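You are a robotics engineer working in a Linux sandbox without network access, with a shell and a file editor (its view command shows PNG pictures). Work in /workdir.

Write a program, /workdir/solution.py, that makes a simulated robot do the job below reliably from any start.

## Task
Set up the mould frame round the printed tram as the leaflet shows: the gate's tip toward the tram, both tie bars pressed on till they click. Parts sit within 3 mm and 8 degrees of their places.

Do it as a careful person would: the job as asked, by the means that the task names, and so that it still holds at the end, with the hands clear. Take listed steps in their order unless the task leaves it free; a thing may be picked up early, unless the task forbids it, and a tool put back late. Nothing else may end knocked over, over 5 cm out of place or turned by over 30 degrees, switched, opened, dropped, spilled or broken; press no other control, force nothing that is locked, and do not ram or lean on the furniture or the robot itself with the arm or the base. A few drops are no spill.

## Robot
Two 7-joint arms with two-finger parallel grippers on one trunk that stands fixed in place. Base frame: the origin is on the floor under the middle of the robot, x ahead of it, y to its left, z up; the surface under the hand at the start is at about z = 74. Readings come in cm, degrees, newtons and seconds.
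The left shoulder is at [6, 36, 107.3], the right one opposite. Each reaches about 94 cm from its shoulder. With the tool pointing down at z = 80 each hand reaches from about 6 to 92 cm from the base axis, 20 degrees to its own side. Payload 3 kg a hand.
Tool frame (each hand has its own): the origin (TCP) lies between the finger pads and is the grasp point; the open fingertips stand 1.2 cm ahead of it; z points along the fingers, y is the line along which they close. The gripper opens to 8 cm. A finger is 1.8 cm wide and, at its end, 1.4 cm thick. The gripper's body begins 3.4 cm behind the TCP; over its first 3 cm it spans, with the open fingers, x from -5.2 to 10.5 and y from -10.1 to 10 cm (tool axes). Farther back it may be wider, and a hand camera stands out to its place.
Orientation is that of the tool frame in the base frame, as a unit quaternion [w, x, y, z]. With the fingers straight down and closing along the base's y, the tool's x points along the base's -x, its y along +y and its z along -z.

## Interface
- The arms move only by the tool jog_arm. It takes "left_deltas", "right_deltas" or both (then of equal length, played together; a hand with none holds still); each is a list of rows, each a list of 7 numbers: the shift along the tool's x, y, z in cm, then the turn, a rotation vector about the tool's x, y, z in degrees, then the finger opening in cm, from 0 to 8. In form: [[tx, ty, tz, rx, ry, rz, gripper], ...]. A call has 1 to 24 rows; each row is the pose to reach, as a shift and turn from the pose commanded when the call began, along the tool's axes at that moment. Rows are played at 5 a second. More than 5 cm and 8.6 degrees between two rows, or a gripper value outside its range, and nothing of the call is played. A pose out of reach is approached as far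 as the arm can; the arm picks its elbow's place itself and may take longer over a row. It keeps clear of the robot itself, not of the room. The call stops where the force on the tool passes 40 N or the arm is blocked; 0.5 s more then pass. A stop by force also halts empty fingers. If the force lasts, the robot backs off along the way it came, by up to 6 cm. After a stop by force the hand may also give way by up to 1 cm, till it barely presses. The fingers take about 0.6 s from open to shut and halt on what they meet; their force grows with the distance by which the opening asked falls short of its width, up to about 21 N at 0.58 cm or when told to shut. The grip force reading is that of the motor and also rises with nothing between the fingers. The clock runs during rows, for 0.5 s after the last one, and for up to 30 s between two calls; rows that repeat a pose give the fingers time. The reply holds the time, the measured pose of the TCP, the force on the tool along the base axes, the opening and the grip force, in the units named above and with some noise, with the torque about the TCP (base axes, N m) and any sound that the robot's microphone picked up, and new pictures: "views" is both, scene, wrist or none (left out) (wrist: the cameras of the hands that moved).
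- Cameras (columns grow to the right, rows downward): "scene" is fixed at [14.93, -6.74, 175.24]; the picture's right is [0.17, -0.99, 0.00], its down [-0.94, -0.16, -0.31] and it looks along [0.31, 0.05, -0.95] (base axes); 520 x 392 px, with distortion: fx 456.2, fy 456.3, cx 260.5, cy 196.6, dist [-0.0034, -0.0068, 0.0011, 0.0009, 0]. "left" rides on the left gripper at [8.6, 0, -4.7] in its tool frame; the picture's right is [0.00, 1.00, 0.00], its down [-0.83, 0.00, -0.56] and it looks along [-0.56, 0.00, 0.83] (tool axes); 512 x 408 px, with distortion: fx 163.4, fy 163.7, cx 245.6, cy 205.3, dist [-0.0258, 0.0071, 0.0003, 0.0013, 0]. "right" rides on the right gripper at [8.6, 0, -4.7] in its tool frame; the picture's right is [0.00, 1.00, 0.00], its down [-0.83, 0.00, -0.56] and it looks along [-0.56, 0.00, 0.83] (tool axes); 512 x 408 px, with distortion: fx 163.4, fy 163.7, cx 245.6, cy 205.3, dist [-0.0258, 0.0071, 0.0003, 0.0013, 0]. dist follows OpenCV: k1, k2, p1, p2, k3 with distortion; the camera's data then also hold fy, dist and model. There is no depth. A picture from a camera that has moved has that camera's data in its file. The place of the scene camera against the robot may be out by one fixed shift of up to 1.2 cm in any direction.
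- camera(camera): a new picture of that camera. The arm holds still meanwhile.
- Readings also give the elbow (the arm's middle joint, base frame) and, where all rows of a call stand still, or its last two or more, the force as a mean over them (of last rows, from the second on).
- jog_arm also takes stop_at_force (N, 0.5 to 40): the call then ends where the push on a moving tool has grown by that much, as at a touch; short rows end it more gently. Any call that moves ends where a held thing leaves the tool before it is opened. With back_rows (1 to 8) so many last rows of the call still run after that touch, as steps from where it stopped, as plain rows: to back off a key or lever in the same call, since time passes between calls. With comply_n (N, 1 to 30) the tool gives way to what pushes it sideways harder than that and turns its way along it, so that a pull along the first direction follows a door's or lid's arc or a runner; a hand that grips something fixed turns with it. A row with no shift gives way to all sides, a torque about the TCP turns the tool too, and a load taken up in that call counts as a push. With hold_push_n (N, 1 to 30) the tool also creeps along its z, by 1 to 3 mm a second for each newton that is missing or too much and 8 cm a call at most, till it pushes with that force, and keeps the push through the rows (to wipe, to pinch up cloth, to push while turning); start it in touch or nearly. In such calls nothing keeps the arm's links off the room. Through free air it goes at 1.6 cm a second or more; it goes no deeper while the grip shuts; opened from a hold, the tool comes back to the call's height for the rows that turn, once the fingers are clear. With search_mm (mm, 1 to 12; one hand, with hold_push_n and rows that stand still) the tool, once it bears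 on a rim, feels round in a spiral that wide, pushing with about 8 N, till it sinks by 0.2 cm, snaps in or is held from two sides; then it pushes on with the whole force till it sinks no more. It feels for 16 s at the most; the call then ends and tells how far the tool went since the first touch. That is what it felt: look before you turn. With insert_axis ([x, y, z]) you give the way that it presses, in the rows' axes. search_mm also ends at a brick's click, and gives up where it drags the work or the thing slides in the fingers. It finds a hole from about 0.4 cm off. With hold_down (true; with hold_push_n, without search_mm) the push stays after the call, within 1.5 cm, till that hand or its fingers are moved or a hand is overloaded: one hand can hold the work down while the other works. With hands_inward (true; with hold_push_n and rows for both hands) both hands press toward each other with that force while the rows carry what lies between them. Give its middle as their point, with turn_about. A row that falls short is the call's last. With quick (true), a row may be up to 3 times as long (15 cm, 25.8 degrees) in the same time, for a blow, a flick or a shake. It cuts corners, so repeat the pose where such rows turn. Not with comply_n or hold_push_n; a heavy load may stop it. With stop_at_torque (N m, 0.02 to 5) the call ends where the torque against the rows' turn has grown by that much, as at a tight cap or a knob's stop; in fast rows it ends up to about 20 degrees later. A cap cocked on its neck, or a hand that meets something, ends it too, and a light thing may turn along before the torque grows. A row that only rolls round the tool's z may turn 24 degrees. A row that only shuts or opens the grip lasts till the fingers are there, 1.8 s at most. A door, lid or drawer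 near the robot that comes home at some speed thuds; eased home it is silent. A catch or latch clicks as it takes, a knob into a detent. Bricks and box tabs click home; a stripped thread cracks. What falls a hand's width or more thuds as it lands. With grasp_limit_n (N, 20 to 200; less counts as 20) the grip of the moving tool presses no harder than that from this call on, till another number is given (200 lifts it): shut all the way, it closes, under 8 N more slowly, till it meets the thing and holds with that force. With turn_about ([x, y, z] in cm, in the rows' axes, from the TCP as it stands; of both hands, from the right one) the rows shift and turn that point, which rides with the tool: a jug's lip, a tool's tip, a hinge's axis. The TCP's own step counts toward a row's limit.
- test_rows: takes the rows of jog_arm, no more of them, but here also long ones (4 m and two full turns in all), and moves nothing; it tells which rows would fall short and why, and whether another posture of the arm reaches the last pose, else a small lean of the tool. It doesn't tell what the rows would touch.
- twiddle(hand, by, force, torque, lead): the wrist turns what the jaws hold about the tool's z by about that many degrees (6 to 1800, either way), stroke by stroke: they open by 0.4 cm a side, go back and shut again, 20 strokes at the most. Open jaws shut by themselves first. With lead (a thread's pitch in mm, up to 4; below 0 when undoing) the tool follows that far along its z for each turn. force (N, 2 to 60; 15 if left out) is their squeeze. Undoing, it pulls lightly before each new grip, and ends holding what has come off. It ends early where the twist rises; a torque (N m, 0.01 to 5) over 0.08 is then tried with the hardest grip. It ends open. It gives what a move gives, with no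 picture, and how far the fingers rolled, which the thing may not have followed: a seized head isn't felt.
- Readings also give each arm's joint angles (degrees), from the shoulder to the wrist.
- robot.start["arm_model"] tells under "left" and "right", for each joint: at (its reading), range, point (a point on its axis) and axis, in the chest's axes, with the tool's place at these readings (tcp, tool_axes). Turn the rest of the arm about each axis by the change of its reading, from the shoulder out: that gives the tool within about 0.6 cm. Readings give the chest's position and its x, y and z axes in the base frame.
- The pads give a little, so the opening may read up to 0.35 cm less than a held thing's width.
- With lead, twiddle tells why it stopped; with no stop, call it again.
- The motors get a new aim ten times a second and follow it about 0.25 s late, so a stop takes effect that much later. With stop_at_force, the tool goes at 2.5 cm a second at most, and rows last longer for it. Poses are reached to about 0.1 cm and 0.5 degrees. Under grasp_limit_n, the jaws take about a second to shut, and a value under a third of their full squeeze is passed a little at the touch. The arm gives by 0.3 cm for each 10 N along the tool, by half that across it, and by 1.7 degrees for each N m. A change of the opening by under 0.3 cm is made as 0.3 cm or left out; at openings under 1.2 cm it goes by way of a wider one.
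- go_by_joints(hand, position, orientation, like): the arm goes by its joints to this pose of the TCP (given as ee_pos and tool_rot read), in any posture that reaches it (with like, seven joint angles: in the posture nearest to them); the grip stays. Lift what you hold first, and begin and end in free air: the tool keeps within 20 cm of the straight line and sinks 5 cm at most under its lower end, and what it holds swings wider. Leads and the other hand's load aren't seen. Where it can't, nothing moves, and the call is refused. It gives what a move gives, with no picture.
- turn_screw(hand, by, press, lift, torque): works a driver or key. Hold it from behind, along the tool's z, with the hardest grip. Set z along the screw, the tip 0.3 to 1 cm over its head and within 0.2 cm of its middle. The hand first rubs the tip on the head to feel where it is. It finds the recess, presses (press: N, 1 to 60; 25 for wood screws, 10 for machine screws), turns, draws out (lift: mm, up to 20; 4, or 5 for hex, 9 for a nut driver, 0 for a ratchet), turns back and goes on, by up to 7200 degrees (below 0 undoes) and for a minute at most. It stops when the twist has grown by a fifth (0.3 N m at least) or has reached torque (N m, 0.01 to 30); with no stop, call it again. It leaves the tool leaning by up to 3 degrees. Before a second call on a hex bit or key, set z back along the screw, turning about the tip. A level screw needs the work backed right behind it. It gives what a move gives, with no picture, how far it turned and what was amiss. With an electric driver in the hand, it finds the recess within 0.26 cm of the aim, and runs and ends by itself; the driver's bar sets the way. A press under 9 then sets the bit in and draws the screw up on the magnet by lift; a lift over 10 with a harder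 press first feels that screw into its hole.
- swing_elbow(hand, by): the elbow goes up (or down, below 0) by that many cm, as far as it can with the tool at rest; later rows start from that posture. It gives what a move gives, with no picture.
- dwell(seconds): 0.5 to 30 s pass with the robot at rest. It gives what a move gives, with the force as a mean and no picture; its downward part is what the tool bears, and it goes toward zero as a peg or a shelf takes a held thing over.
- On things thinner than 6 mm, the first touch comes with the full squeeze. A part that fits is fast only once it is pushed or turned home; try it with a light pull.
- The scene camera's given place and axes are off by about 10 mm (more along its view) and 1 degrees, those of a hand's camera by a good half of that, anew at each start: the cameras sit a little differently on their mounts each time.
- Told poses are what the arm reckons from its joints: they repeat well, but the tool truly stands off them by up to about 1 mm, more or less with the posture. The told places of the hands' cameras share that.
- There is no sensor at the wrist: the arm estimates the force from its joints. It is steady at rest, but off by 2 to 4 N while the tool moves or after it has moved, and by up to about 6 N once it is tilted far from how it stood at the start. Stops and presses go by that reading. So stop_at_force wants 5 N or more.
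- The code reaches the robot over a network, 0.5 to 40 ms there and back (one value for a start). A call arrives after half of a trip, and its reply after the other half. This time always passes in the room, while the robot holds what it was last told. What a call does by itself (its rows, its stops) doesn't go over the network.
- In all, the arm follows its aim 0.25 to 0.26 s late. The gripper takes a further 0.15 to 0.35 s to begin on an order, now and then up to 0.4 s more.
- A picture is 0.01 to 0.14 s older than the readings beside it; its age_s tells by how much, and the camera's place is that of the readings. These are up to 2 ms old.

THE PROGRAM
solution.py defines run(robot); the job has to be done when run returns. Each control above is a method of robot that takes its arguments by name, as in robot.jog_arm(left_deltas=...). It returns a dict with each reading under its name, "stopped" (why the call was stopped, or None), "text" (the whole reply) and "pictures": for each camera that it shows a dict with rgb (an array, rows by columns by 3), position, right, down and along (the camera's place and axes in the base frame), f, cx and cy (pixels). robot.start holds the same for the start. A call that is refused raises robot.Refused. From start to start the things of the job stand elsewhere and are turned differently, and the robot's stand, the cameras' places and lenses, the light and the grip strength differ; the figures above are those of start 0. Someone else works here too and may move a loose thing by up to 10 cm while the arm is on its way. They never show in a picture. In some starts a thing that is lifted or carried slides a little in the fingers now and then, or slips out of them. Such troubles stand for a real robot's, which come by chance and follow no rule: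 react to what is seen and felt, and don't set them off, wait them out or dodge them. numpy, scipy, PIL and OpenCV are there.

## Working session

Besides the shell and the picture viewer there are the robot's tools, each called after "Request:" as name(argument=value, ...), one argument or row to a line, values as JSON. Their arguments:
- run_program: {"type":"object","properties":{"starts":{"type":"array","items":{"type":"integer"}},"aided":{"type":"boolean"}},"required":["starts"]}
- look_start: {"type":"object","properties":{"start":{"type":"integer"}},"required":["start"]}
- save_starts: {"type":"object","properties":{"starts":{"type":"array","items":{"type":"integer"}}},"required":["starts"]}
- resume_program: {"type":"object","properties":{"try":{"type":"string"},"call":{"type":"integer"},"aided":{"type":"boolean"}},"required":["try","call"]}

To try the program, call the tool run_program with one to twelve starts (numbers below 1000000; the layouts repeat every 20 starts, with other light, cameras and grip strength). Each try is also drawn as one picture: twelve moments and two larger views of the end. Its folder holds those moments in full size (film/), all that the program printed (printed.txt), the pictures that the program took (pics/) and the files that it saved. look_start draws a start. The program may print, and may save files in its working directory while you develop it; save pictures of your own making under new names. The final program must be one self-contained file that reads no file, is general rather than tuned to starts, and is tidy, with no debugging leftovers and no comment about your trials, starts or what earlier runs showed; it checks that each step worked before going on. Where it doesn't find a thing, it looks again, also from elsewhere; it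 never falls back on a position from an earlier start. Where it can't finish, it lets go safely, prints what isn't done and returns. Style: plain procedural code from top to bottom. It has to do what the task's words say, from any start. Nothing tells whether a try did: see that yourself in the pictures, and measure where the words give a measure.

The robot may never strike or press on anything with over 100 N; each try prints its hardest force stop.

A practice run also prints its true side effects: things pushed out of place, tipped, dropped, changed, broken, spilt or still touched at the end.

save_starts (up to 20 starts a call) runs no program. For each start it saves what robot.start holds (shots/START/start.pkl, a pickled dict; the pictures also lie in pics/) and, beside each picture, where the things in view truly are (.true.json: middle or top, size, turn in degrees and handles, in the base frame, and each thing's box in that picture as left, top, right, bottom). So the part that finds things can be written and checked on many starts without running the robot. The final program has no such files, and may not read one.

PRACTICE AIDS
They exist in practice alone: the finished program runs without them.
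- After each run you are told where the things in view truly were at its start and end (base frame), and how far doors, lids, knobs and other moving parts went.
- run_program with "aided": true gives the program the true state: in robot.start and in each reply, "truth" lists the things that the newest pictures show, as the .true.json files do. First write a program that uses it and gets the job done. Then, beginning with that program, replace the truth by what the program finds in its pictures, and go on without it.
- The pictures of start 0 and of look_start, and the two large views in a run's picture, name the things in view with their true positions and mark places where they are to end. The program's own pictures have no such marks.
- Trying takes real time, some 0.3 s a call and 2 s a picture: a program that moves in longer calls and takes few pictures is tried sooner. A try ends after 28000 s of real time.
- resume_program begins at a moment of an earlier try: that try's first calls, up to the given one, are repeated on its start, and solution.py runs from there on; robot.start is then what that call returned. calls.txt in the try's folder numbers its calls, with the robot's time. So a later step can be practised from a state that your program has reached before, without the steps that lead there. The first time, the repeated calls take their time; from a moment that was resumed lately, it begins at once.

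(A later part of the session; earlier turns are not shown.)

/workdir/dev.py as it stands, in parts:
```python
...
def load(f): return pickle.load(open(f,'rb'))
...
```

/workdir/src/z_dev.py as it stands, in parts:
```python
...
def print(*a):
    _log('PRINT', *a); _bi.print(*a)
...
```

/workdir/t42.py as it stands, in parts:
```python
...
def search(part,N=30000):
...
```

```bash
cd /workdir; python - <<'E'
import pickle,glob
f=sorted(glob.glob('shots/*/start.pkl'))[0]
s=pickle.load(open(f,'rb'))
for h in ('left','right'):
    m=s['arm_model'][h]
    print(h,{k:m[k] for k in m})
E
grep -n "joint angles" runs/038_start230/raw.txt | tail -3 | cut -c1-250; ls runs/038_start230; cat src/z_dev.py; cat mk.sh dw.sh
```

```text
left {'at': [7.71, -9.1, 5.64, 137.9, 1.17, 51.15, 12.62], 'range': [[-164.0, 164.0], [-99.0, 99.0], [-164.0, 164.0], [6.0, 174.0], [-164.0, 164.0], [-33.0, 179.0], [-209.0, 119.0]], 'point': [[6.0, 36.0, 0.0], [6.0, 36.0, 0.0], [1.05, 36.67, 31.2], [8.97, 34.78, 32.5], [43.18, 26.99, 14.85], [43.18, 26.99, 14.85], [51.77, 25.07, 4.15]], 'axis': [[0.0, 0.0, -1.0], [0.1341, 0.991, 0.0], [0.1568, -0.0212, -0.9874], [0.2297, 0.9732, 0.0155], [-0.7603, 0.1694, 0.6271], [0.2172, 0.9761, -0.0003], [-0.0001, 0.0003, 1.0]], 'slides': [False, False, False, False, False, False, False], 'tcp': [51.77, 25.07, -5.85], 'tool_axes': [[-1.0, -0.0013, -0.0001], [-0.0013, 1.0, -0.0003], [0.0001, -0.0003, -1.0]]}
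right {'at': [5.33, 2.08, 4.58, 113.24, -0.22, 64.61, 10.02], 'range': [[-164.0, 164.0], [-99.0, 99.0], [-164.0, 164.0], [6.0, 174.0], [-164.0, 164.0], [-33.0, 179.0], [-209.0, 119.0]], 'point': [[6.0, -36.0, 0.0], [6.0, -36.0, 0.0], [7.14, -35.89, 31.58], [15.27, -34.47, 31.28], [52.93, -27.87, 22.32], [52.93, -27.87, 22.32], [61.61, -26.35, 11.63]], 'axis': [[0.0, 0.0, 1.0], [-0.0929, 0.9957, 0.0], [0.0362, 0.0034, 0.9993], [-0.172, 0.9851, 0.0029], [0.8903, 0.1567, -0.4276], [-0.1736, 0.9848, -0.0006], [0.0013, -0.0004, -1.0]], 'slides': [False, False, False, False, False, False, False], 'tcp': [61.62, -26.35, 1.63], 'tool_axes': [[-1.0, 0.0003, -0.0013], [0.0003, 1.0, -0.0004], [0.0013, -0.0004, -1.0]]}
9527:right_joint angles: [-10.3, -41.1, -27.7, 147.7, -19.1, 71.2, -25.5]
9540:left_joint angles: [163.8, -87.3, -91.8, 106.5, -86.8, 90.8, 17.6]
9549:right_joint angles: [-10.3, -41.1, -27.7, 147.7, -19.1, 71.2, -25.5]
calls.txt
film
film.png
fits.pkl
job.pkl
log.txt
lying.pkl
maps.npz
pics
printed.txt
raw.txt
solution.py
view000.pkl
view001.pkl
view002.pkl
view003.pkl
view004.pkl
view005.pkl
view006.pkl
view007.pkl
view008.pkl
view009.pkl
view010.pkl
view011.pkl
view012.pkl
view013.pkl
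view014.pkl
view015.pkl
view016.pkl
view017.pkl
view018.pkl
view019.pkl
view020.pkl
view021.pkl
view022.pkl
view023.pkl
view024.pkl
view025.pkl
view026.pkl
view027.pkl
view028.pkl
view029.pkl
view030.pkl
view031.pkl
view032.pkl
view033.pkl
view034.pkl
view035.pkl
view036.pkl
view037.pkl
view038.pkl
view039.pkl
view040.pkl
view041.pkl
view042.pkl
view043.pkl
view044.pkl
view045.pkl
view046.pkl
view047.pkl
view048.pkl
view049.pkl
view050.pkl
view051.pkl
view052.pkl
view053.pkl
view054.pkl
view055.pkl
view056.pkl
view057.pkl
view058.pkl
view059.pkl
view060.pkl
view061.pkl
view062.pkl
view063.pkl
view064.pkl
view065.pkl
view066.pkl
view067.pkl
view068.pkl
view069.pkl
view070.pkl
view071.pkl
view072.pkl
view073.pkl
view074.pkl
view075.pkl
view076.pkl
view077.pkl
view078.pkl
view079.pkl
view080.pkl
view081.pkl
view082.pkl
view083.pkl
view084.pkl
view085.pkl
view086.pkl
view087.pkl
view088.pkl
view089.pkl
view090.pkl
view091.pkl
view092.pkl
view093.pkl
view094.pkl
view095.pkl
view096.pkl
view097.pkl
view098.pkl
view099.pkl
view100.pkl
view101.pkl
view102.pkl
view103.pkl
view104.pkl
view105.pkl
view106.pkl
view107.pkl
view108.pkl
view109.pkl
view110.pkl
view111.pkl
view112.pkl
view113.pkl
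view114.pkl
view115.pkl
view116.pkl
view117.pkl
view118.pkl
view119.pkl
view120.pkl
view121.pkl
view122.pkl
view123.pkl
view124.pkl
view125.pkl
view126.pkl
view127.pkl
view128.pkl
view129.pkl
view130.pkl
view131.pkl
view132.pkl
view133.pkl
view134.pkl
view135.pkl
view136.pkl
view137.pkl
view138.pkl
view139.pkl
view140.pkl
view141.pkl
view142.pkl
view143.pkl
view144.pkl
view145.pkl
view146.pkl
view147.pkl


# ======== development hooks (not part of the final program)
import pickle as _pk, time as _tm, sys as _sys, re as _re, builtins as _bi
np.set_printoptions(suppress=True, linewidth=200, precision=2)
_n = [0]; _calls = [0]; _fits = []
_logf = open('log.txt', 'w')
def _names():
    f = _sys._getframe(3); names = []
    while f and len(names) < 2:
        if f.f_code.co_name[0] not in '<_' and f.f_code.co_name not in ('fit', 'jog', 'wrapped'): names.append(f.f_code.co_name)
        f = f.f_back
    return names
def _log(*a):
    _bi.print('#%d' % _calls[0], '<'.join(_names()), *a, file=_logf, flush=True)
def print(*a):
    _log('PRINT', *a); _bi.print(*a)
def _show(T): return '(%.2f %.2f %.2f|%.1f t%.1f)' % (*T[:3, 3], np.degrees(np.arctan2(T[1, 0], T[0, 0])), np.degrees(np.arccos(min(1, abs(T[2, 2])))))
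_make_view = make_view
def make_view(hand, picture, tool, opening):
    v = _make_view(hand, picture, tool, opening)
    v.n = _n[0]; _n[0] += 1
    p = {k: x for k, x in picture.items() if k != 'rgb'}
    p['png'] = cv2.imencode('.png', picture['rgb'])[1]
    p['load'] = job.load and (job.load.part.kind, job.load.in_hand); p['call'] = _calls[0]
    _pk.dump((hand, p, tool, opening, [(t.kind, t.pose, t.place) for t in job.things]), open('view%03d.pkl' % v.n, 'wb'))
    return v
_fit = fit; _slides = []
def fit(thing, views, others, spread, reaches, frame=None, *a, **k):
    T, s = _fit(thing, views, others, spread, reaches, frame, *a, **k)
    who = _sys._getframe(1).f_code.co_name
    if who == 'judged': _slides.append((s, T))
    elif who not in ('best_fit', 'walls_in', 'find_base', 'free_fit'):
        F = shift(*thing.pose[:3, 3]) if frame is None else frame
        _fits.append((thing.kind, thing.pose, T, [v.n for v in views], [(t.kind, t.pose) for t in others], spread, reaches, frame))
        _log('fit%d' % (len(_fits) - 1), thing.kind, 'v%d' % views[-1].n, _show(T), 'd', to_row(inverse(F) @ T @ inverse(thing.pose) @ F), 's%.2f' % s)
    return T, s
_seen = seen_in_hand
def seen_in_hand(view, load):
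    _slides.clear(); T = _seen(view, load)
    d = lambda T: to_row(inverse(view.tool) @ T @ inverse(load.in_hand))
    s1, T1 = max(_slides[1:] or _slides, key=lambda x: x[0])
    _fits.append((load.part.kind, view.tool @ load.in_hand, T, [view.n], [(t.kind, t.pose) for t in job.things]))
    _log('HAND fit%d' % (len(_fits) - 1), load.part.kind, 'v%d' % view.n, 'H0 %.2f' % _slides[0][0], d(_slides[0][1])[[0, 1, 5]], 'H1 %.2f' % s1, d(T1)[[0, 2, 4]], '' if T is _slides[0][1] else 'SLID %s' % d(T)[[0, 2, 4]])
    return T
_jog = jog
def jog(hand, poses, **o):
    r = None
    try:
        r = _jog(hand, poses, **o)
        return r
    finally:
        snd = [l for l in job.reply['text'].split('\n') if l.strip() and not _re.match(r'time|left_|right_|chest|stopped|stops so|.*joints allow', l)]
        if o or r or snd or _sys._getframe(1).f_code.co_name != 'move':
            why = _re.sub(r'stopped in row \d+ \(\w+ hand\): ', '', job.reply['stopped'] or '')
            _log('jog', hand[0], ' '.join('%s=%s' % (k[:6], x) for k, x in o.items() if k != 'insert_axis'), _show(tool_pose(hand)), 'miss', tool_pose(hand)[:3, 3] - poses[-1][:3, 3], 'F', reading(hand, 'wrist_force'), 'w%.2f' % reading(hand, 'grip_width'), 'TOUCH' if 'as much as' in why else why[:110], snd or '')
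def _wrap(name, text):
    f = globals()[name]
    def wrapped(*a, **k):
        t = _tm.process_time(); r = f(*a, **k); t = _tm.process_time() - t
        s = text(r, *a)
        if s: _log(name.upper(), s, '%.0fs' % t if t > 2 else '')
        return r
    globals()[name] = wrapped
def _plan(p, kind, *a):
    if not p: return kind + ' NONE ' + ' '.join(_show(t.pose) for t in loose(kind))
    if hasattr(p, 'grip'): return '%s %s %s cost %.1f grip %s open %.1f %s' % (kind, _show(p.part.pose), p.hand, p.cost, _show(p.grip), p.opening, 'CLEAR '+p.part.kind if p.in_the_way else 'TURN %d lean %.0f' % (p.pitch, np.degrees(np.arcsin(p.start[2, 0]))) if hasattr(p, 'pitch') else ('EDGE' if 'wall' in kind else 'RELAY') if p.goal is None else '')
    return '%s %s %s cost %.1f PUSH %s to %s' % (kind, _show(p.part.pose), p.hand, p.cost, _show(p.start), p.slide)
_wrap('choose', _plan)
_wrap('refit', lambda r, t, *v: '%s %.2f' % (t.kind, r))
_wrap('in_place', lambda r, t, v: '%s %s' % (t.kind, r))
_wrap('find', lambda r, kind, *a: kind + ' ' + ' '.join('%s%.2f' % (_show(t.pose), t.score) for t in r))
_wrap('find_rack', lambda r, *a: 'rack ' + ' '.join('%s%s%.2f' % (t.kind[0], _show(t.pose) if t.kind == 'block' else '', t.score) for t in r))
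_wrap('untangle', lambda r, h: '%s %s' % (h[0], reading(h, 'joint angles').round()))
_wrap('plan_takeover', lambda r, l, *a: _show(r[0].pose) + ' ' + _plan(r[1], l.part.kind))
_wrap('right_way_up', lambda r, w, v, o: 'FLIP' * (r is not w.pose) + ' up %s from %d views' % (r[:3, 2], len(v)))
_wrap('open_spot', lambda r, *a: _show(r[0]))
def _lie(t): return '%s (%.2f %.2f %.2f) rest%d tilt %.0f s%.2f' % (t.kind, *centre(t), rest_of(t.pose), np.degrees(np.arccos(np.clip(t.pose[2, 2], -1, 1))), getattr(t, 'score', 0))
def _true(kind, n):
    name = {'bed': 'parting bed', 'cone': 'locating cone', 'tram': 'printed tram', 'gate': 'pouring gate', 'long wall': 'long mould wall', 'short wall': 'short mould wall', 'tie bar': 'tie bar'}[kind]
    return [t for t in _truth.get(n, []) if t['name'] == name]
_lying = []
def _found(r, g, V, others):
    _lying.append((g.kind, g.pose, r.pose, [v.n for v in V], [(t.kind, t.pose) for t in others]))
    T = min(_true(g.kind, V[0].n), key=lambda t: np.linalg.norm(centre(r) - t['centre']), default=None)
    return 'L%d v%d+%d ' % (len(_lying) - 1, V[0].n, len(V)) + _lie(r) + (' TRUE %s tilt %s' % (T['centre'], T['tilt']) if T else '')
_wrap('find_lying', _found)
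class _Robot:
    def __init__(s, r): s.r = r; s.start = r.start; s.Refused = r.Refused
    def __getattr__(s, name):
        def call(**k):
            _calls[0] += 1
            r = getattr(s.r, name)(**k)
            _bi.print('#%d' % _calls[0], name, r.get('text'), file=_raw, flush=True)
            if r.get('truth') and name == 'camera': _truth[_n[0]] = r['truth']
            return r
        return call
_raw = open('raw.txt', 'w'); _truth = {}
_run = run
def run(robot):
    try:
        _run(_Robot(robot))
    finally:
        _pk.dump({k: x for k, x in vars(job).items() if k in ('mount', 'base')}, open('job.pkl', 'wb'))
        _pk.dump(_lying, open('lying.pkl', 'wb'))
        _pk.dump((_fits, _truth), open('fits.pkl', 'wb'))
        np.savez_compressed('maps.npz', s=job.surroundings, m=getattr(job, 'mat', 0))
#!/bin/sh
# mk.sh dev | final
cd /workdir
if [ "$1" = final ]; then cat src/[a-y]_*.py > solution.py; else cat src/[a-z]_*.py > solution.py; fi
python -c "import ast;ast.parse(open('solution.py').read())" && wc -l solution.py
#!/bin/sh
cd /workdir; ./mk.sh dev; cat hooks/drop.py >> solution.py; echo "$1" >> solution.py
```

```bash
cd /workdir; grep -h "fell short\|joint . at its end" runs/03[4-8]*/log.txt | grep -o "joint . at its end\|fell short" | sort | uniq -c; grep -l "at its end" runs/0[23]*/log.txt; grep -h "UNTANGLE" runs/03[4-7]*/log.txt | awk '{print $4,$5,$6,$7,$8,$9,$10,$11,$12}' | tr -d '[]' | awk '{a=$2<0?-$2:$2; print $1, int(a/10)*10}' | sort | uniq -c
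```

```text
     21 fell short
     54 joint 1 at its end
      3 joint 4 at its end
runs/024_start22/log.txt
runs/027_start21/log.txt
runs/028_start20/log.txt
runs/037_start207/log.txt
runs/038_start230/log.txt
    130 l 0
    183 l 10
     80 l 20
     64 l 30
     51 l 40
     26 l 50
     27 l 60
     23 l 70
    114 r 0
    164 r 10
     82 r 20
     81 r 30
     59 r 40
     33 r 50
     44 r 60
     19 r 70
```

```bash
cd /workdir; grep "^#5[2-4][0-9] \|left_joint" runs/038_start230/raw.txt | awk '/^#/{c=$1; next} c{print c, $0}' | sed -n 1,25p; grep -n "at its end" runs/037_start207/log.txt | cut -c1-300; 
python - <<'E'
import re,glob,numpy as np
# how far do the joints wind in ordinary runs
for d in sorted(glob.glob('runs/03[467]_*')):
    t=open(d+'/raw.txt').read()
    out=[]
    for h in ('left','right'):
        J=np.array([eval(x) for x in re.findall(h+r'_joint angles: (\[.*?\])',t)])
        out.append(abs(J[:,[0,2,4]]).max(0).round())
    print(d[5:],*out)
E
```

```text
#520 left_joint angles: [41.7, 21.2, -2.1, 126.6, 1.4, 32.1, -60.3]
#521 left_joint angles: [46.3, 25.8, -11.9, 119.4, 9.4, 35.7, -11.1]
#523 left_joint angles: [58.1, 24.0, -29.0, 128.8, 22.0, 31.6, 58.4]
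#524 left_joint angles: [55.4, 31.1, -25.2, 127.0, 28.6, 27.2, 53.7]
#526 left_joint angles: [64.7, 6.3, -37.6, 126.6, 5.1, 48.4, 69.9]
#527 left_joint angles: [26.2, -66.3, -51.1, 144.6, -45.5, 90.1, -0.7]
#528 left_joint angles: [26.2, -66.2, -51.1, 144.6, -45.5, 90.1, -0.6]
#529 left_joint angles: [26.2, -66.2, -51.1, 144.6, -45.5, 90.1, -0.6]
#530 left_joint angles: [26.3, -66.1, -51.1, 144.6, -45.5, 90.0, -0.6]
#531 left_joint angles: [133.5, -40.1, -105.5, 133.4, -54.7, 49.7, -22.6]
#533 left_joint angles: [137.5, -44.2, -109.7, 132.6, -58.7, 43.4, -21.3]
#534 left_joint angles: [141.8, -46.7, -115.7, 131.4, -63.1, 40.9, -19.0]
#536 left_joint angles: [141.1, -47.1, -115.5, 131.7, -63.2, 40.3, -20.0]
#537 left_joint angles: [148.7, -53.7, -126.0, 127.6, -72.8, 36.3, -15.0]
#539 left_joint angles: [148.7, -53.7, -126.0, 127.6, -72.8, 36.3, -14.9]
#540 left_joint angles: [145.5, -51.1, -121.6, 129.5, -69.2, 38.2, -16.8]
#541 left_joint angles: [137.0, -44.8, -109.6, 132.7, -58.8, 43.0, -22.2]
#542 left_joint angles: [163.8, -87.3, -91.7, 106.4, -86.8, 90.9, 17.7]
#543 left_joint angles: [163.8, -87.3, -91.8, 106.5, -86.8, 90.8, 17.6]
#544 left_joint angles: [163.8, -87.3, -91.8, 106.5, -86.8, 90.8, 17.6]
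#545 left_joint angles: [163.8, -87.3, -91.8, 106.5, -86.8, 90.8, 17.6]
#546 left_joint angles: [163.8, -87.3, -91.8, 106.5, -86.8, 90.8, 17.6]
#547 left_joint angles: [163.8, -87.3, -91.8, 106.5, -86.8, 90.8, 17.6]
#548 left_joint angles: [163.8, -87.3, -91.8, 106.5, -86.8, 90.8, 17.6]
#549 left_joint angles: [163.8, -87.3, -91.8, 106.5, -86.8, 90.8, 17.6]
226:#246 creep<lower jog r stop_a=8 (35.10 -36.82 80.72|-52.9 t0.3) miss [-0.06 -0.05  4.77] F [ 2.8 -0.8  0.5] w3.17  ['right hand out of reach, approached as far as the arm can: row 6 (row 6: joint 4 at its end (1 is at the shoulder); short by 0.6 cm and 0.0 degrees)']
230:#249 move<travel jog r  (35.13 -36.71 80.78|-52.9 t0.3) miss [  0.03   0.1  -29.22] F [ 2.6 -1.4  0.3] w3.17  ['right hand out of reach, approached as far as the arm can: row 1 (row 1: joint 4 at its end (1 is at the shoulder); short by 3.5 cm and 0.0 degrees)']
231:#250 move<travel jog r  (35.11 -36.77 80.97|-52.9 t0.3) miss [  0.01   0.04 -29.03] F [ 2.9 -1.  -0.2] w3.17  ['right hand out of reach, approached as far as the arm can: row 1 (row 1: joint 4 at its end (1 is at the shoulder); short by 3.5 cm and 0.0 degrees)']
034_start103 [77. 60. 76.] [150. 135.  53.]
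034_start104 [81. 70. 48.] [150. 142.  74.]
034_start105 [156. 129.  64.] [ 81. 106.  76.]
034_start106 [150. 135.  66.] [151. 136.  92.]
034_start112 [127. 146.  68.] [127. 148.  61.]
034_start114 [149. 134.  50.] [148. 147.  67.]
034_start115 [150. 134.  48.] [149. 147.  76.]
034_start118 [77. 59. 42.] [103. 140.  56.]
036_start122 [69. 57. 49.] [130. 144.  44.]
036_start123 [109. 137.  58.] [119. 144.  60.]
036_start128 [149. 133.  76.] [149. 147.  70.]
036_start130 [ 94. 135.  71.] [151. 136.  77.]
036_start131 [47. 60. 60.] [107. 137.  64.]
036_start134 [93. 69. 80.] [150. 144.  70.]
036_start135 [150. 135.  48.] [150. 144.  77.]
036_start137 [76. 62. 41.] [105. 139.  65.]
036_start139 [110.  87.  48.] [150. 146.  66.]
036_start142 [164. 121. 121.] [116. 144.  50.]
037_start200 [80. 68. 44.] [75. 63. 56.]
037_start201 [150. 134.  50.] [76. 98. 46.]
037_start202 [83. 56. 46.] [120. 143.  64.]
037_start205 [137. 134.  67.] [150. 134.  78.]
037_start206 [88. 71. 84.] [77. 79. 59.]
037_start207 [149. 154.  69.] [151. 144.  80.]
037_start209 [89. 74. 46.] [150. 134.  64.]
037_start212 [151. 135.  58.] [127. 146.  49.]
037_start213 [80. 64. 44.] [154. 136.  54.]
037_start216 [80. 67. 46.] [77. 65. 42.]
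037_start217 [118. 144.  47.] [79. 67. 62.]
037_start218 [83. 60. 46.] [114. 145.  50.]
```

```bash
cd /workdir; sed -n 212,250p runs/037_start207/log.txt | cut -c1-260; grep "^#2[4-5][0-9] \|right_joint" runs/037_start207/raw.txt | awk '/^#/{c=$1; next} c{print c, $0}' | sed -n 1,18p
```

```text
#235 creep<seat jog l stop_a=8 (47.78 -4.44 78.17|89.8 t0.0) miss [0.02 0.01 0.15] F [-1.5  1.2  5.2] w1.91  
#236 creep<seat jog l stop_a=6 (47.77 -4.43 78.16|89.8 t0.2) miss [0.01 0.02 1.29] F [-1.6  0.5  2.8] w1.91 TOUCH 
#237 set_opening<release jog l  (47.77 -4.43 78.16|89.8 t0.2) miss [0. 0. 0.] F [-1.3  0.4  1.7] w2.74  
#239 seen_place<in_place fit97 base v66 (47.84 -5.08 74.02|-90.0 t0.0) d [-0.01  0.01  0.02 -0.03  0.01 -0.01] s0.83
#239 seen_place<in_place fit98 bed v66 (47.81 -5.07 75.20|-90.0 t0.0) d [-0.03  0.   -0.01  0.01 -0.    0.  ] s0.92
#239 in_place<put_in fit99 tram v66 (47.81 -4.45 76.32|-90.1 t1.0) d [-0.    0.03 -0.04  0.81 -0.56 -0.06] s0.89
#239 put_in<fill IN_PLACE tram True 
#239 fill<run CHOOSE gate (35.20 -36.76 74.07|-52.6 t0.2) right cost 2.8 grip (0.00 0.00 1.90|-0.0 t0.0) open 3.2  
#239 fill<run UNTANGLE l [ -9.  41.  55. 117. -47.  47. -16.] 
#239 fill<run UNTANGLE r [-46. -36.   2. 149.   2.  68. -44.] 
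#244 refit<come_down fit100 gate v67 (35.16 -36.78 74.05|-52.8 t0.2) d [-0.04 -0.02 -0.02  0.03  0.03 -0.17] s0.94
#244 refit<come_down fit101 gate v67 (35.16 -36.77 74.04|-52.7 t0.3) d [-0.    0.   -0.01  0.07  0.04  0.07] s0.94
#244 come_down<grip REFIT gate 0.94 
#244 come_down<grip FIND gate (35.14 -36.74 73.99|-52.7 t0.1)0.94 
#246 creep<lower jog r stop_a=8 (35.10 -36.82 80.72|-52.9 t0.3) miss [-0.06 -0.05  4.77] F [ 2.8 -0.8  0.5] w3.17  ['right hand out of reach, approached as far as the arm can: row 6 (row 6: joint 4 at its end (1 is at the shoulder); short by 0.6 cm and 0.0 deg
#247 creep<lower jog r stop_a=8 (35.10 -36.81 80.72|-52.9 t0.3) miss [-0.06 -0.04  4.77] F [ 2.8 -0.9  0.6] w3.17  ["right hand out of reach, approached as far as the arm can: row 1 (row 1: the arm would meet the robot's body; short by 0.5 cm and 0.0 degrees)"
#248 creep<lower jog r stop_a=8 (35.10 -36.81 80.72|-52.9 t0.3) miss [-0.06 -0.04  4.77] F [ 2.9 -0.8  0.6] w3.17  ["right hand out of reach, approached as far as the arm can: row 1 (row 1: the arm would meet the robot's body; short by 0.5 cm and 0.0 degrees)"
#248 fill<run PRINT gate: the hand met something on its way down
#249 move<travel jog r  (35.13 -36.71 80.78|-52.9 t0.3) miss [  0.03   0.1  -29.22] F [ 2.6 -1.4  0.3] w3.17  ['right hand out of reach, approached as far as the arm can: row 1 (row 1: joint 4 at its end (1 is at the shoulder); short by 3.5 cm and 0.0 degrees)
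#250 move<travel jog r  (35.11 -36.77 80.97|-52.9 t0.3) miss [  0.01   0.04 -29.03] F [ 2.9 -1.  -0.2] w3.17  ['right hand out of reach, approached as far as the arm can: row 1 (row 1: joint 4 at its end (1 is at the shoulder); short by 3.5 cm and 0.0 degrees)
#253 look_again<fill UNTANGLE r [ 12. -26.  -0. 141.   0.  65.  11.] 
#259 refit<look_again fit102 gate v70 (35.19 -36.76 74.02|-52.8 t0.2) d [ 0.04  0.01 -0.02  0.   -0.04 -0.09] s0.90
#259 refit<look_again fit103 gate v70 (35.20 -36.77 74.02|-52.8 t0.2) d [ 0.01 -0.   -0.01  0.02 -0.05 -0.04] s0.91
#259 look_again<fill REFIT gate 0.90 
#259 fill<run CHOOSE gate (35.16 -36.77 74.04|-52.7 t0.3) left cost 3.2 grip (0.00 0.00 1.90|180.0 t0.0) open 3.2  
#262 fill<run UNTANGLE l [ 10. -26.   1. 141.   0.  65.  11.] 
#262 fill<run UNTANGLE r [ -8. -42. -29. 148. -20.  71. -24.] 
#265 refit<come_down fit104 gate v71 (35.20 -36.90 74.05|-53.1 t0.3) d [ 0.04 -0.13  0.01  0.01 -0.01 -0.4 ] s0.96
#265 refit<come_down fit105 gate v71 (35.20 -36.90 74.05|-53.1 t0.3) d [-0.    0.    0.    0.02 -0.01 -0.04] s0.99
#265 come_down<grip REFIT gate 0.99 
#265 come_down<grip FIND gate (35.22 -36.92 74.03|-53.1 t0.0)0.99 
#267 creep<lower jog l stop_a=8 (35.16 -36.93 75.97|126.9 t0.0) miss [-0.04 -0.03  0.01] F [0.8 0.7 1.9] w3.14  
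#268 refit<grip fit106 gate v72 (35.19 -36.90 74.03|-53.4 t0.1) d [-0.01 -0.   -0.02 -0.1  -0.11 -0.29] s0.93
#268 refit<grip fit107 gate v72 (35.20 -36.91 74.03|-53.4 t0.1) d [ 0.01 -0.01 -0.01 -0.12 -0.15  0.03] s0.94
#268 grip<pick REFIT gate 0.94 
#269 set_opening<grip jog l  (35.16 -36.93 75.97|126.9 t0.0) miss [-0.04 -0.03  0.01] F [0.8 0.6 1.9] w1.72  
#270 creep<pick jog l stop_a=18 (35.12 -36.95 78.97|126.9 t0.0) miss [-0.08 -0.05  0.01] F [ 0.9  0.2 -0.1] w1.72  
#274 line_up<put_in HAND fit108 gate v73 H0 0.85 [0.01 0.01 0.  ] H1 0.84 [-0.    0.01 -0.01] 
#274 seen_place<line_up fit109 base v73 (47.83 -5.05 74.00|-90.0 t0.0) d [-0.02  0.03 -0.   -0.02 -0.   -0.  ] s0.81
#240 right_joint angles: [-45.5, -36.3, 2.3, 148.7, 1.6, 67.7, -44.3]
#241 right_joint angles: [-45.5, -36.3, 2.3, 148.7, 1.6, 67.7, -44.3]
#242 right_joint angles: [35.5, -19.9, -49.1, 173.4, -38.2, 25.0, -103.9]
#243 right_joint angles: [42.9, -9.2, -54.8, 173.6, -31.5, 13.9, -108.4]
#245 right_joint angles: [43.0, -9.2, -54.8, 173.5, -31.4, 13.9, -108.4]
#246 right_joint angles: [99.8, -2.1, -107.4, 173.5, -19.0, 6.4, -115.8]
#247 right_joint angles: [99.6, -2.1, -107.2, 173.5, -19.0, 6.4, -115.7]
#248 right_joint angles: [99.6, -2.1, -107.2, 173.5, -19.0, 6.4, -115.7]
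#249 right_joint angles: [94.4, -1.9, -101.4, 173.6, -18.1, 6.5, -116.2]
#250 right_joint angles: [81.2, -2.9, -90.3, 173.3, -24.2, 7.5, -112.1]
#251 right_joint angles: [38.0, -59.5, -31.4, 155.4, -27.1, 81.0, -101.9]
#252 right_joint angles: [18.9, -25.7, -6.9, 140.3, -3.1, 65.4, 13.9]
#253 right_joint angles: [11.6, -25.8, -0.4, 140.6, 0.0, 65.3, 11.1]
#254 right_joint angles: [0.0, -41.1, -12.3, 166.4, -10.1, 54.3, -3.2]
#256 right_joint angles: [6.9, -26.9, -7.0, 157.0, -4.5, 49.7, 3.8]
#258 right_joint angles: [13.4, -39.0, 1.8, 165.8, 1.0, 53.1, 14.5]
#259 right_joint angles: [-8.5, -42.3, -29.3, 148.0, -20.4, 71.4, -24.1]
#259 right_joint angles: [-8.5, -42.3, -29.3, 148.0, -20.5, 71.3, -24.0]
```

```bash
cd /workdir; python - <<'E'
import re,glob,numpy as np
rows=[]
for d in sorted(glob.glob('runs/03[4678]_*')):
    t=open(d+'/raw.txt').read()
    calls=re.split(r'\n(?=#\d+ )',t)
    for h in ('left','right'):
        prev=None
        for c in calls:
            m=re.search(h+r'_joint angles: (\[.*?\])',c)
            if not m: continue
            J=np.array(eval(m.group(1))); p=np.array(eval(re.search(h+r'_ee_pos: (\[.*?\])',c).group(1)))
            if prev is not None and abs(prev[1][1])>58 and abs(p[1])<50:
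                rows.append((d[5:],c.split()[0],h,prev[0],J,p,c.split()[1]))
            prev=(J,p)
print(len(rows))
for r in sorted(rows,key=lambda r:r[3][1]):
    if r[3][1]<-44 or abs(r[4][[0,2,4]]).max()>75: print(r[0],r[1],r[2][0],r[3].round().astype(int)[:5],r[4].round().astype(int)[:5],r[5].round())
E
```

```text
355
038_start221 #426 l [ 32 -72 -53 144 -50] [110 -69 -95 129 -76] [56. 28. 88.]
038_start221 #371 l [ 27 -67 -52 144 -46] [ 80 -46 -90 152 -66] [46. 37. 88.]
038_start230 #531 l [ 26 -66 -51 145 -46] [ 134  -40 -106  133  -55] [50. 12. 88.]
038_start233 #328 l [ 27 -66 -51 144 -46] [ 86 -12 -72 157 -24] [43. 23. 88.]
034_start103 #449 l [ 25 -64 -51 145 -44] [ 74  -4 -48 156  -6] [42. 18. 88.]
038_start228 #290 l [ 20 -60 -48 145 -40] [115 -43 -88 139 -54] [47. 15. 93.]
037_start202 #329 l [ 20 -60 -49 145 -40] [ 76  -3 -55 155  -5] [44. 20. 88.]
036_start142 #327 l [ 20 -59 -49 145 -41] [ 76  -2 -54 154  -4] [44. 20. 88.]
038_start230 #437 l [ 19 -59 -48 146 -40] [ 57  -4  -7 134   0] [ 38.  -2. 100.]
037_start200 #344 l [ 18 -58 -48 146 -39] [ 52  -8 -16 162  -5] [35. 14. 88.]
038_start221 #763 l [ 18 -58 -48 146 -39] [ 79  22 -36 125  21] [47. -2. 88.]
037_start201 #153 l [ 17 -57 -47 146 -38] [ 54  15 -14 139 -41] [45.  1. 86.]
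038_start236 #839 r [-101  -56   46  146   37] [-76 -76  59 135  57] [ 46. -28. 110.]
034_start104 #389 l [ 15 -55 -46 146 -37] [ 76  10 -22 144   8] [34. -1. 86.]
038_start239 #314 r [ 15 -55 -46 146 -37] [ 84  23 -34 124  20] [43.  7. 88.]
034_start103 #364 l [ 12 -53 -44 146 -35] [ 45   2 -23 150   2] [46. 19. 88.]
038_start239 #239 r [ 12 -53 -44 146 -34] [ 54  22 -12 114   6] [51.  5. 92.]
036_start137 #373 l [ 11 -52 -43 146 -34] [ 49  -4 -24 157  -4] [42. 19. 88.]
036_start130 #327 l [ 11 -52 -44 146 -34] [ 46  -6 -12 159  -2] [38. 14. 88.]
036_start139 #208 l [ 11 -52 -44 146 -34] [ 62   1 -52 152   1] [48. 29. 88.]
037_start212 #344 r [ 11 -52 -43 146 -34] [ 57   5 -16 150   4] [39. -8. 86.]
038_start239 #560 l [ 10 -52 -43 146 -33] [ 57  22  -3 119   2] [ 40. -12.  88.]
037_start218 #239 l [ 10 -51 -43 146 -33] [ 46  28 -37 114  23] [65. 24. 90.]
038_start239 #208 l [  9 -51 -42 146 -33] [ 58   1 -48 152   1] [48. 29. 88.]
036_start142 #357 l [ 10 -51 -43 146 -32] [ 41  44 -23  89  20] [71. 10. 86.]
037_start206 #265 l [  7 -50 -41 147 -31] [ 48   9 -29 142   9] [51. 21. 88.]
038_start228 #782 l [  6 -49 -40 147 -30] [ 55   3 -30 150   3] [46. 18. 88.]
034_start103 #509 l [  6 -48 -40 147 -30] [ 36  40 -22 101  23] [74. 17. 86.]
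036_start142 #238 l [  5 -48 -39 147 -29] [ 40  11 -19 138   6] [53. 19. 88.]
038_start233 #472 l [  5 -48 -40 147 -29] [ 71  -7 -31 126  -4] [ 46.   4. 107.]
037_start201 #341 r [  4 -48 -39 147 -29] [ 49  28 -21 116  16] [59. -7. 86.]
037_start202 #237 l [  4 -48 -39 147 -28] [ 38  11 -18 137   7] [53. 19. 88.]
038_start239 #413 r [  4 -47 -38 147 -28] [ 41  18   2 122  -1] [48.  4. 90.]
036_start135 #435 l [  3 -47 -38 147 -28] [ 46  44 -12  83  10] [64. -8. 87.]
036_start142 #557 l [  2 -47 -38 147 -27] [ 139  -53 -113  124  -12] [53.  4. 88.]
037_start217 #342 l [  0 -46 -36 148 -26] [ 31  -4  -6 157  -2] [42. 19. 88.]
038_start221 #849 l [  1 -46 -36 148 -26] [ 81  -6 -59 161 -13] [40. 20. 86.]
038_start228 #848 l [  1 -46 -37 147 -27] [ 64  -6 -24 126  -3] [ 46.   4. 106.]
036_start134 #82 l [-86 -46  36 147  26] [-66 -61  58 136  48] [ 46.  28. 110.]
038_start239 #377 r [  0 -46 -36 147 -26] [ 28  -3   3 133   0] [ 49. -10. 100.]
037_start213 #377 r [ -1 -45 -35 147 -26] [ 23 -17 -10 148  -4] [ 47. -27. 100.]
038_start228 #487 l [ -1 -45 -35 148 -25] [ 53  -9 -13 130  -2] [ 44.   5. 107.]
038_start236 #783 l [ -1 -45 -35 147 -25] [ 61  -6 -21 126  -2] [ 46.   4. 107.]
036_start137 #425 l [ -3 -45 -34 148 -24] [ 40  13   2 138  -1] [43.  3. 86.]
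034_start105 #82 l [-84 -44  34 148  24] [-64 -59  58 137  46] [ 46.  28. 110.]
037_start209 #91 l [-83 -44  34 147  24] [-63 -58  58 137  46] [ 46.  28. 110.]
036_start123 #233 l [-73 -41  26 148  18] [-68 -39  96 145  58] [46. 19. 88.]
038_start236 #58 r [-72 -40  25 148  17] [-102  -49  115  117   57] [ 61. -19.  86.]
036_start135 #58 r [-70 -40  24 148  16] [-88 -44 105 137  61] [ 52. -25.  86.]
034_start115 #58 r [-70 -40  23 148  16] [-88 -43 105 137  61] [ 52. -25.  86.]
037_start217 #250 l [-70 -40  24 148  16] [-85 -28 108 139  43] [51. 19. 88.]
034_start104 #58 r [-68 -39  22 148  15] [-87 -54 109 120  64] [ 56. -11.  86.]
036_start139 #58 r [-69 -39  22 148  15] [-105  -56  118  102   58] [ 65. -11.  86.]
038_start221 #128 l [-69 -39  23 148  15] [-110  -59  130   84   48] [69. -3. 86.]
034_start118 #85 r [-68 -39  22 148  14] [-78 -29 124 131  40] [43.  0. 86.]
036_start142 #85 r [-69 -39  23 148  15] [-91 -29 129 128  36] [49. -3. 86.]
036_start128 #58 r [-67 -39  21 148  14] [-95 -48 112 123  59] [ 58. -18.  86.]
036_start130 #398 l [-66 -39  20 148  13] [-51 -54  86 122  57] [ 42.  -4. 100.]
038_start228 #58 r [-67 -39  21 148  14] [-95 -48 113 122  58] [ 58. -18.  86.]
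037_start207 #380 l [-65 -39  20 148  13] [-65 -29  96 148  48] [45. 18. 88.]
038_start239 #58 r [-66 -39  20 148  13] [-106  -54  120  102   55] [ 65. -10.  86.]
038_start228 #1011 r [-63 -38  18 148  12] [-55 -22 113 144  40] [34. -0. 86.]
036_start131 #283 r [-65 -38  19 148  12] [-82 -52 117 100  52] [51. 11. 90.]
036_start134 #58 r [-63 -38  17 148  11] [-89 -48 113 121  58] [ 56. -11.  86.]
036_start137 #91 r [-63 -38  18 148  12] [-104  -54  121  101   54] [64. -7. 86.]
037_start218 #87 r [-64 -38  19 148  12] [-84 -26 129 131  35] [44.  0. 86.]
034_start114 #58 r [-60 -38  15 149  10] [-90 -45 115 122  56] [ 56. -11.  86.]
036_start137 #340 r [-58 -38  14 149   9] [-77 -51 119 101  51] [46. 15. 89.]
038_start236 #539 r [-56 -37  12 148   8] [-53 -22  81 132  27] [ 49. -10. 100.]
034_start112 #215 l [-44 -36   1 149   1] [-57 -16 100 153  34] [38. 11. 86.]
036_start123 #292 r [-48 -36   5 148   3] [-72 -40 126 112  42] [38. 16. 88.]
037_start202 #296 r [-46 -36   2 149   2] [-85 -40 129 106  38] [47. 12. 90.]
038_start236 #586 r [-47 -36   4 149   2] [-59 -39 115 117  45] [34. 15. 91.]
038_start221 #490 l [  98   44 -146  147   24] [ 138   38 -108  128   38] [ 44.   5. 106.]
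038_start230 #421 r [  93   46 -143  147   27] [ 114   62 -122  136   49] [ 46. -28. 110.]
037_start213 #87 r [-154   66  129  145  -45] [-117   38  136  139  -27] [ 46. -28. 110.]
037_start212 #231 l [-150   69  128  144  -47] [-117   37  135  139  -26] [ 46.  28. 110.]
034_start106 #227 r [-151   69  128  144  -48] [-117   37  136  139  -26] [ 46. -28. 110.]
034_start106 #246 l [-150   70  128  144  -48] [-117   37  135  139  -27] [ 46.  28. 110.]
036_start130 #97 r [-151   70  128  144  -48] [-117   37  136  139  -27] [ 46. -28. 110.]
037_start207 #93 r [-151   70  128  144  -48] [-117   37  135  139  -27] [ 46. -28. 110.]
034_start115 #82 l [-150   70  128  144  -48] [-116   38  134  139  -27] [ 46.  28. 110.]
034_start103 #478 r [-150   70  128  144  -48] [-117   38  135  139  -27] [ 46. -28. 110.]
036_start130 #356 r [-150   70  128  144  -48] [-116   38  135  139  -27] [ 46. -28. 110.]
038_start230 #93 r [-150   70  128  144  -48] [-116   38  135  139  -27] [ 46. -28. 110.]
034_start104 #87 r [-150   70  128  144  -48] [-116   38  135  139  -28] [ 46. -28. 110.]
036_start135 #82 l [-150   70  128  144  -48] [-116   38  135  139  -27] [ 46.  28. 110.]
036_start139 #85 r [-150   70  128  144  -48] [-116   38  134  139  -28] [ 46. -28. 110.]
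038_start221 #780 r [-150   70  128  144  -48] [-77  26 124 134 -24] [ 41.  -5. 107.]
034_start103 #101 r [-150   70  128  144  -48] [-116   38  134  139  -28] [ 46. -28. 110.]
034_start114 #81 l [-149   70  128  144  -49] [-115   38  134  139  -28] [ 46.  28. 110.]
037_start205 #87 r [-150   70  128  144  -48] [-115   38  134  139  -28] [ 46. -28. 110.]
038_start230 #528 r [-150   70  128  144  -48] [-116   38  134  139  -28] [ 46. -28. 110.]
038_start233 #262 r [-150   70  128  144  -48] [-115   38  134  139  -28] [ 46. -28. 110.]
038_start239 #87 r [-149   70  128  144  -48] [-115   38  134  139  -28] [ 46. -28. 110.]
036_start134 #85 r [-150   70  128  144  -48] [-116   38  135  139  -27] [ 46. -28. 110.]
037_start209 #94 r [-150   71  128  144  -48] [-115   39  134  139  -28] [ 46. -28. 110.]
038_start228 #86 r [-150   71  128  144  -48] [-115   39  134  139  -28] [ 46. -28. 110.]
037_start201 #202 l [-150   71  128  144  -49] [-116   39  134  140  -28] [ 46.  28. 110.]
038_start228 #905 r [-149   71  128  144  -49] [-114   39  133  139  -28] [ 46. -28. 110.]
036_start128 #85 r [-149   71  128  144  -49] [-115   39  134  139  -28] [ 46. -28. 110.]
034_start114 #84 r [-148   72  128  144  -49] [-114   39  133  139  -29] [ 46. -28. 110.]
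038_start236 #682 r [-149   72  128  144  -49] [-114   39  133  139  -29] [ 46. -28. 110.]
036_start135 #85 r [-149   72  127  144  -49] [-114   40  133  139  -29] [ 46. -28. 110.]
038_start221 #422 r [-148   72  128  144  -49] [-114   40  133  139  -29] [ 46. -28. 110.]
034_start115 #85 r [-149   72  127  144  -49] [-114   40  133  139  -29] [ 46. -28. 110.]
037_start207 #261 l [-149   72  127  144  -49] [-113   40  133  139  -29] [ 46.  28. 110.]
036_start128 #81 l [-148   72  128  144  -49] [-114   40  133  139  -29] [ 46.  28. 110.]
038_start236 #85 r [-148   72  127  144  -49] [-113   40  132  139  -30] [ 46. -28. 110.]
036_start135 #95 r [-148   72  127  144  -50] [-114   40  133  139  -30] [ 46. -28. 110.]
```

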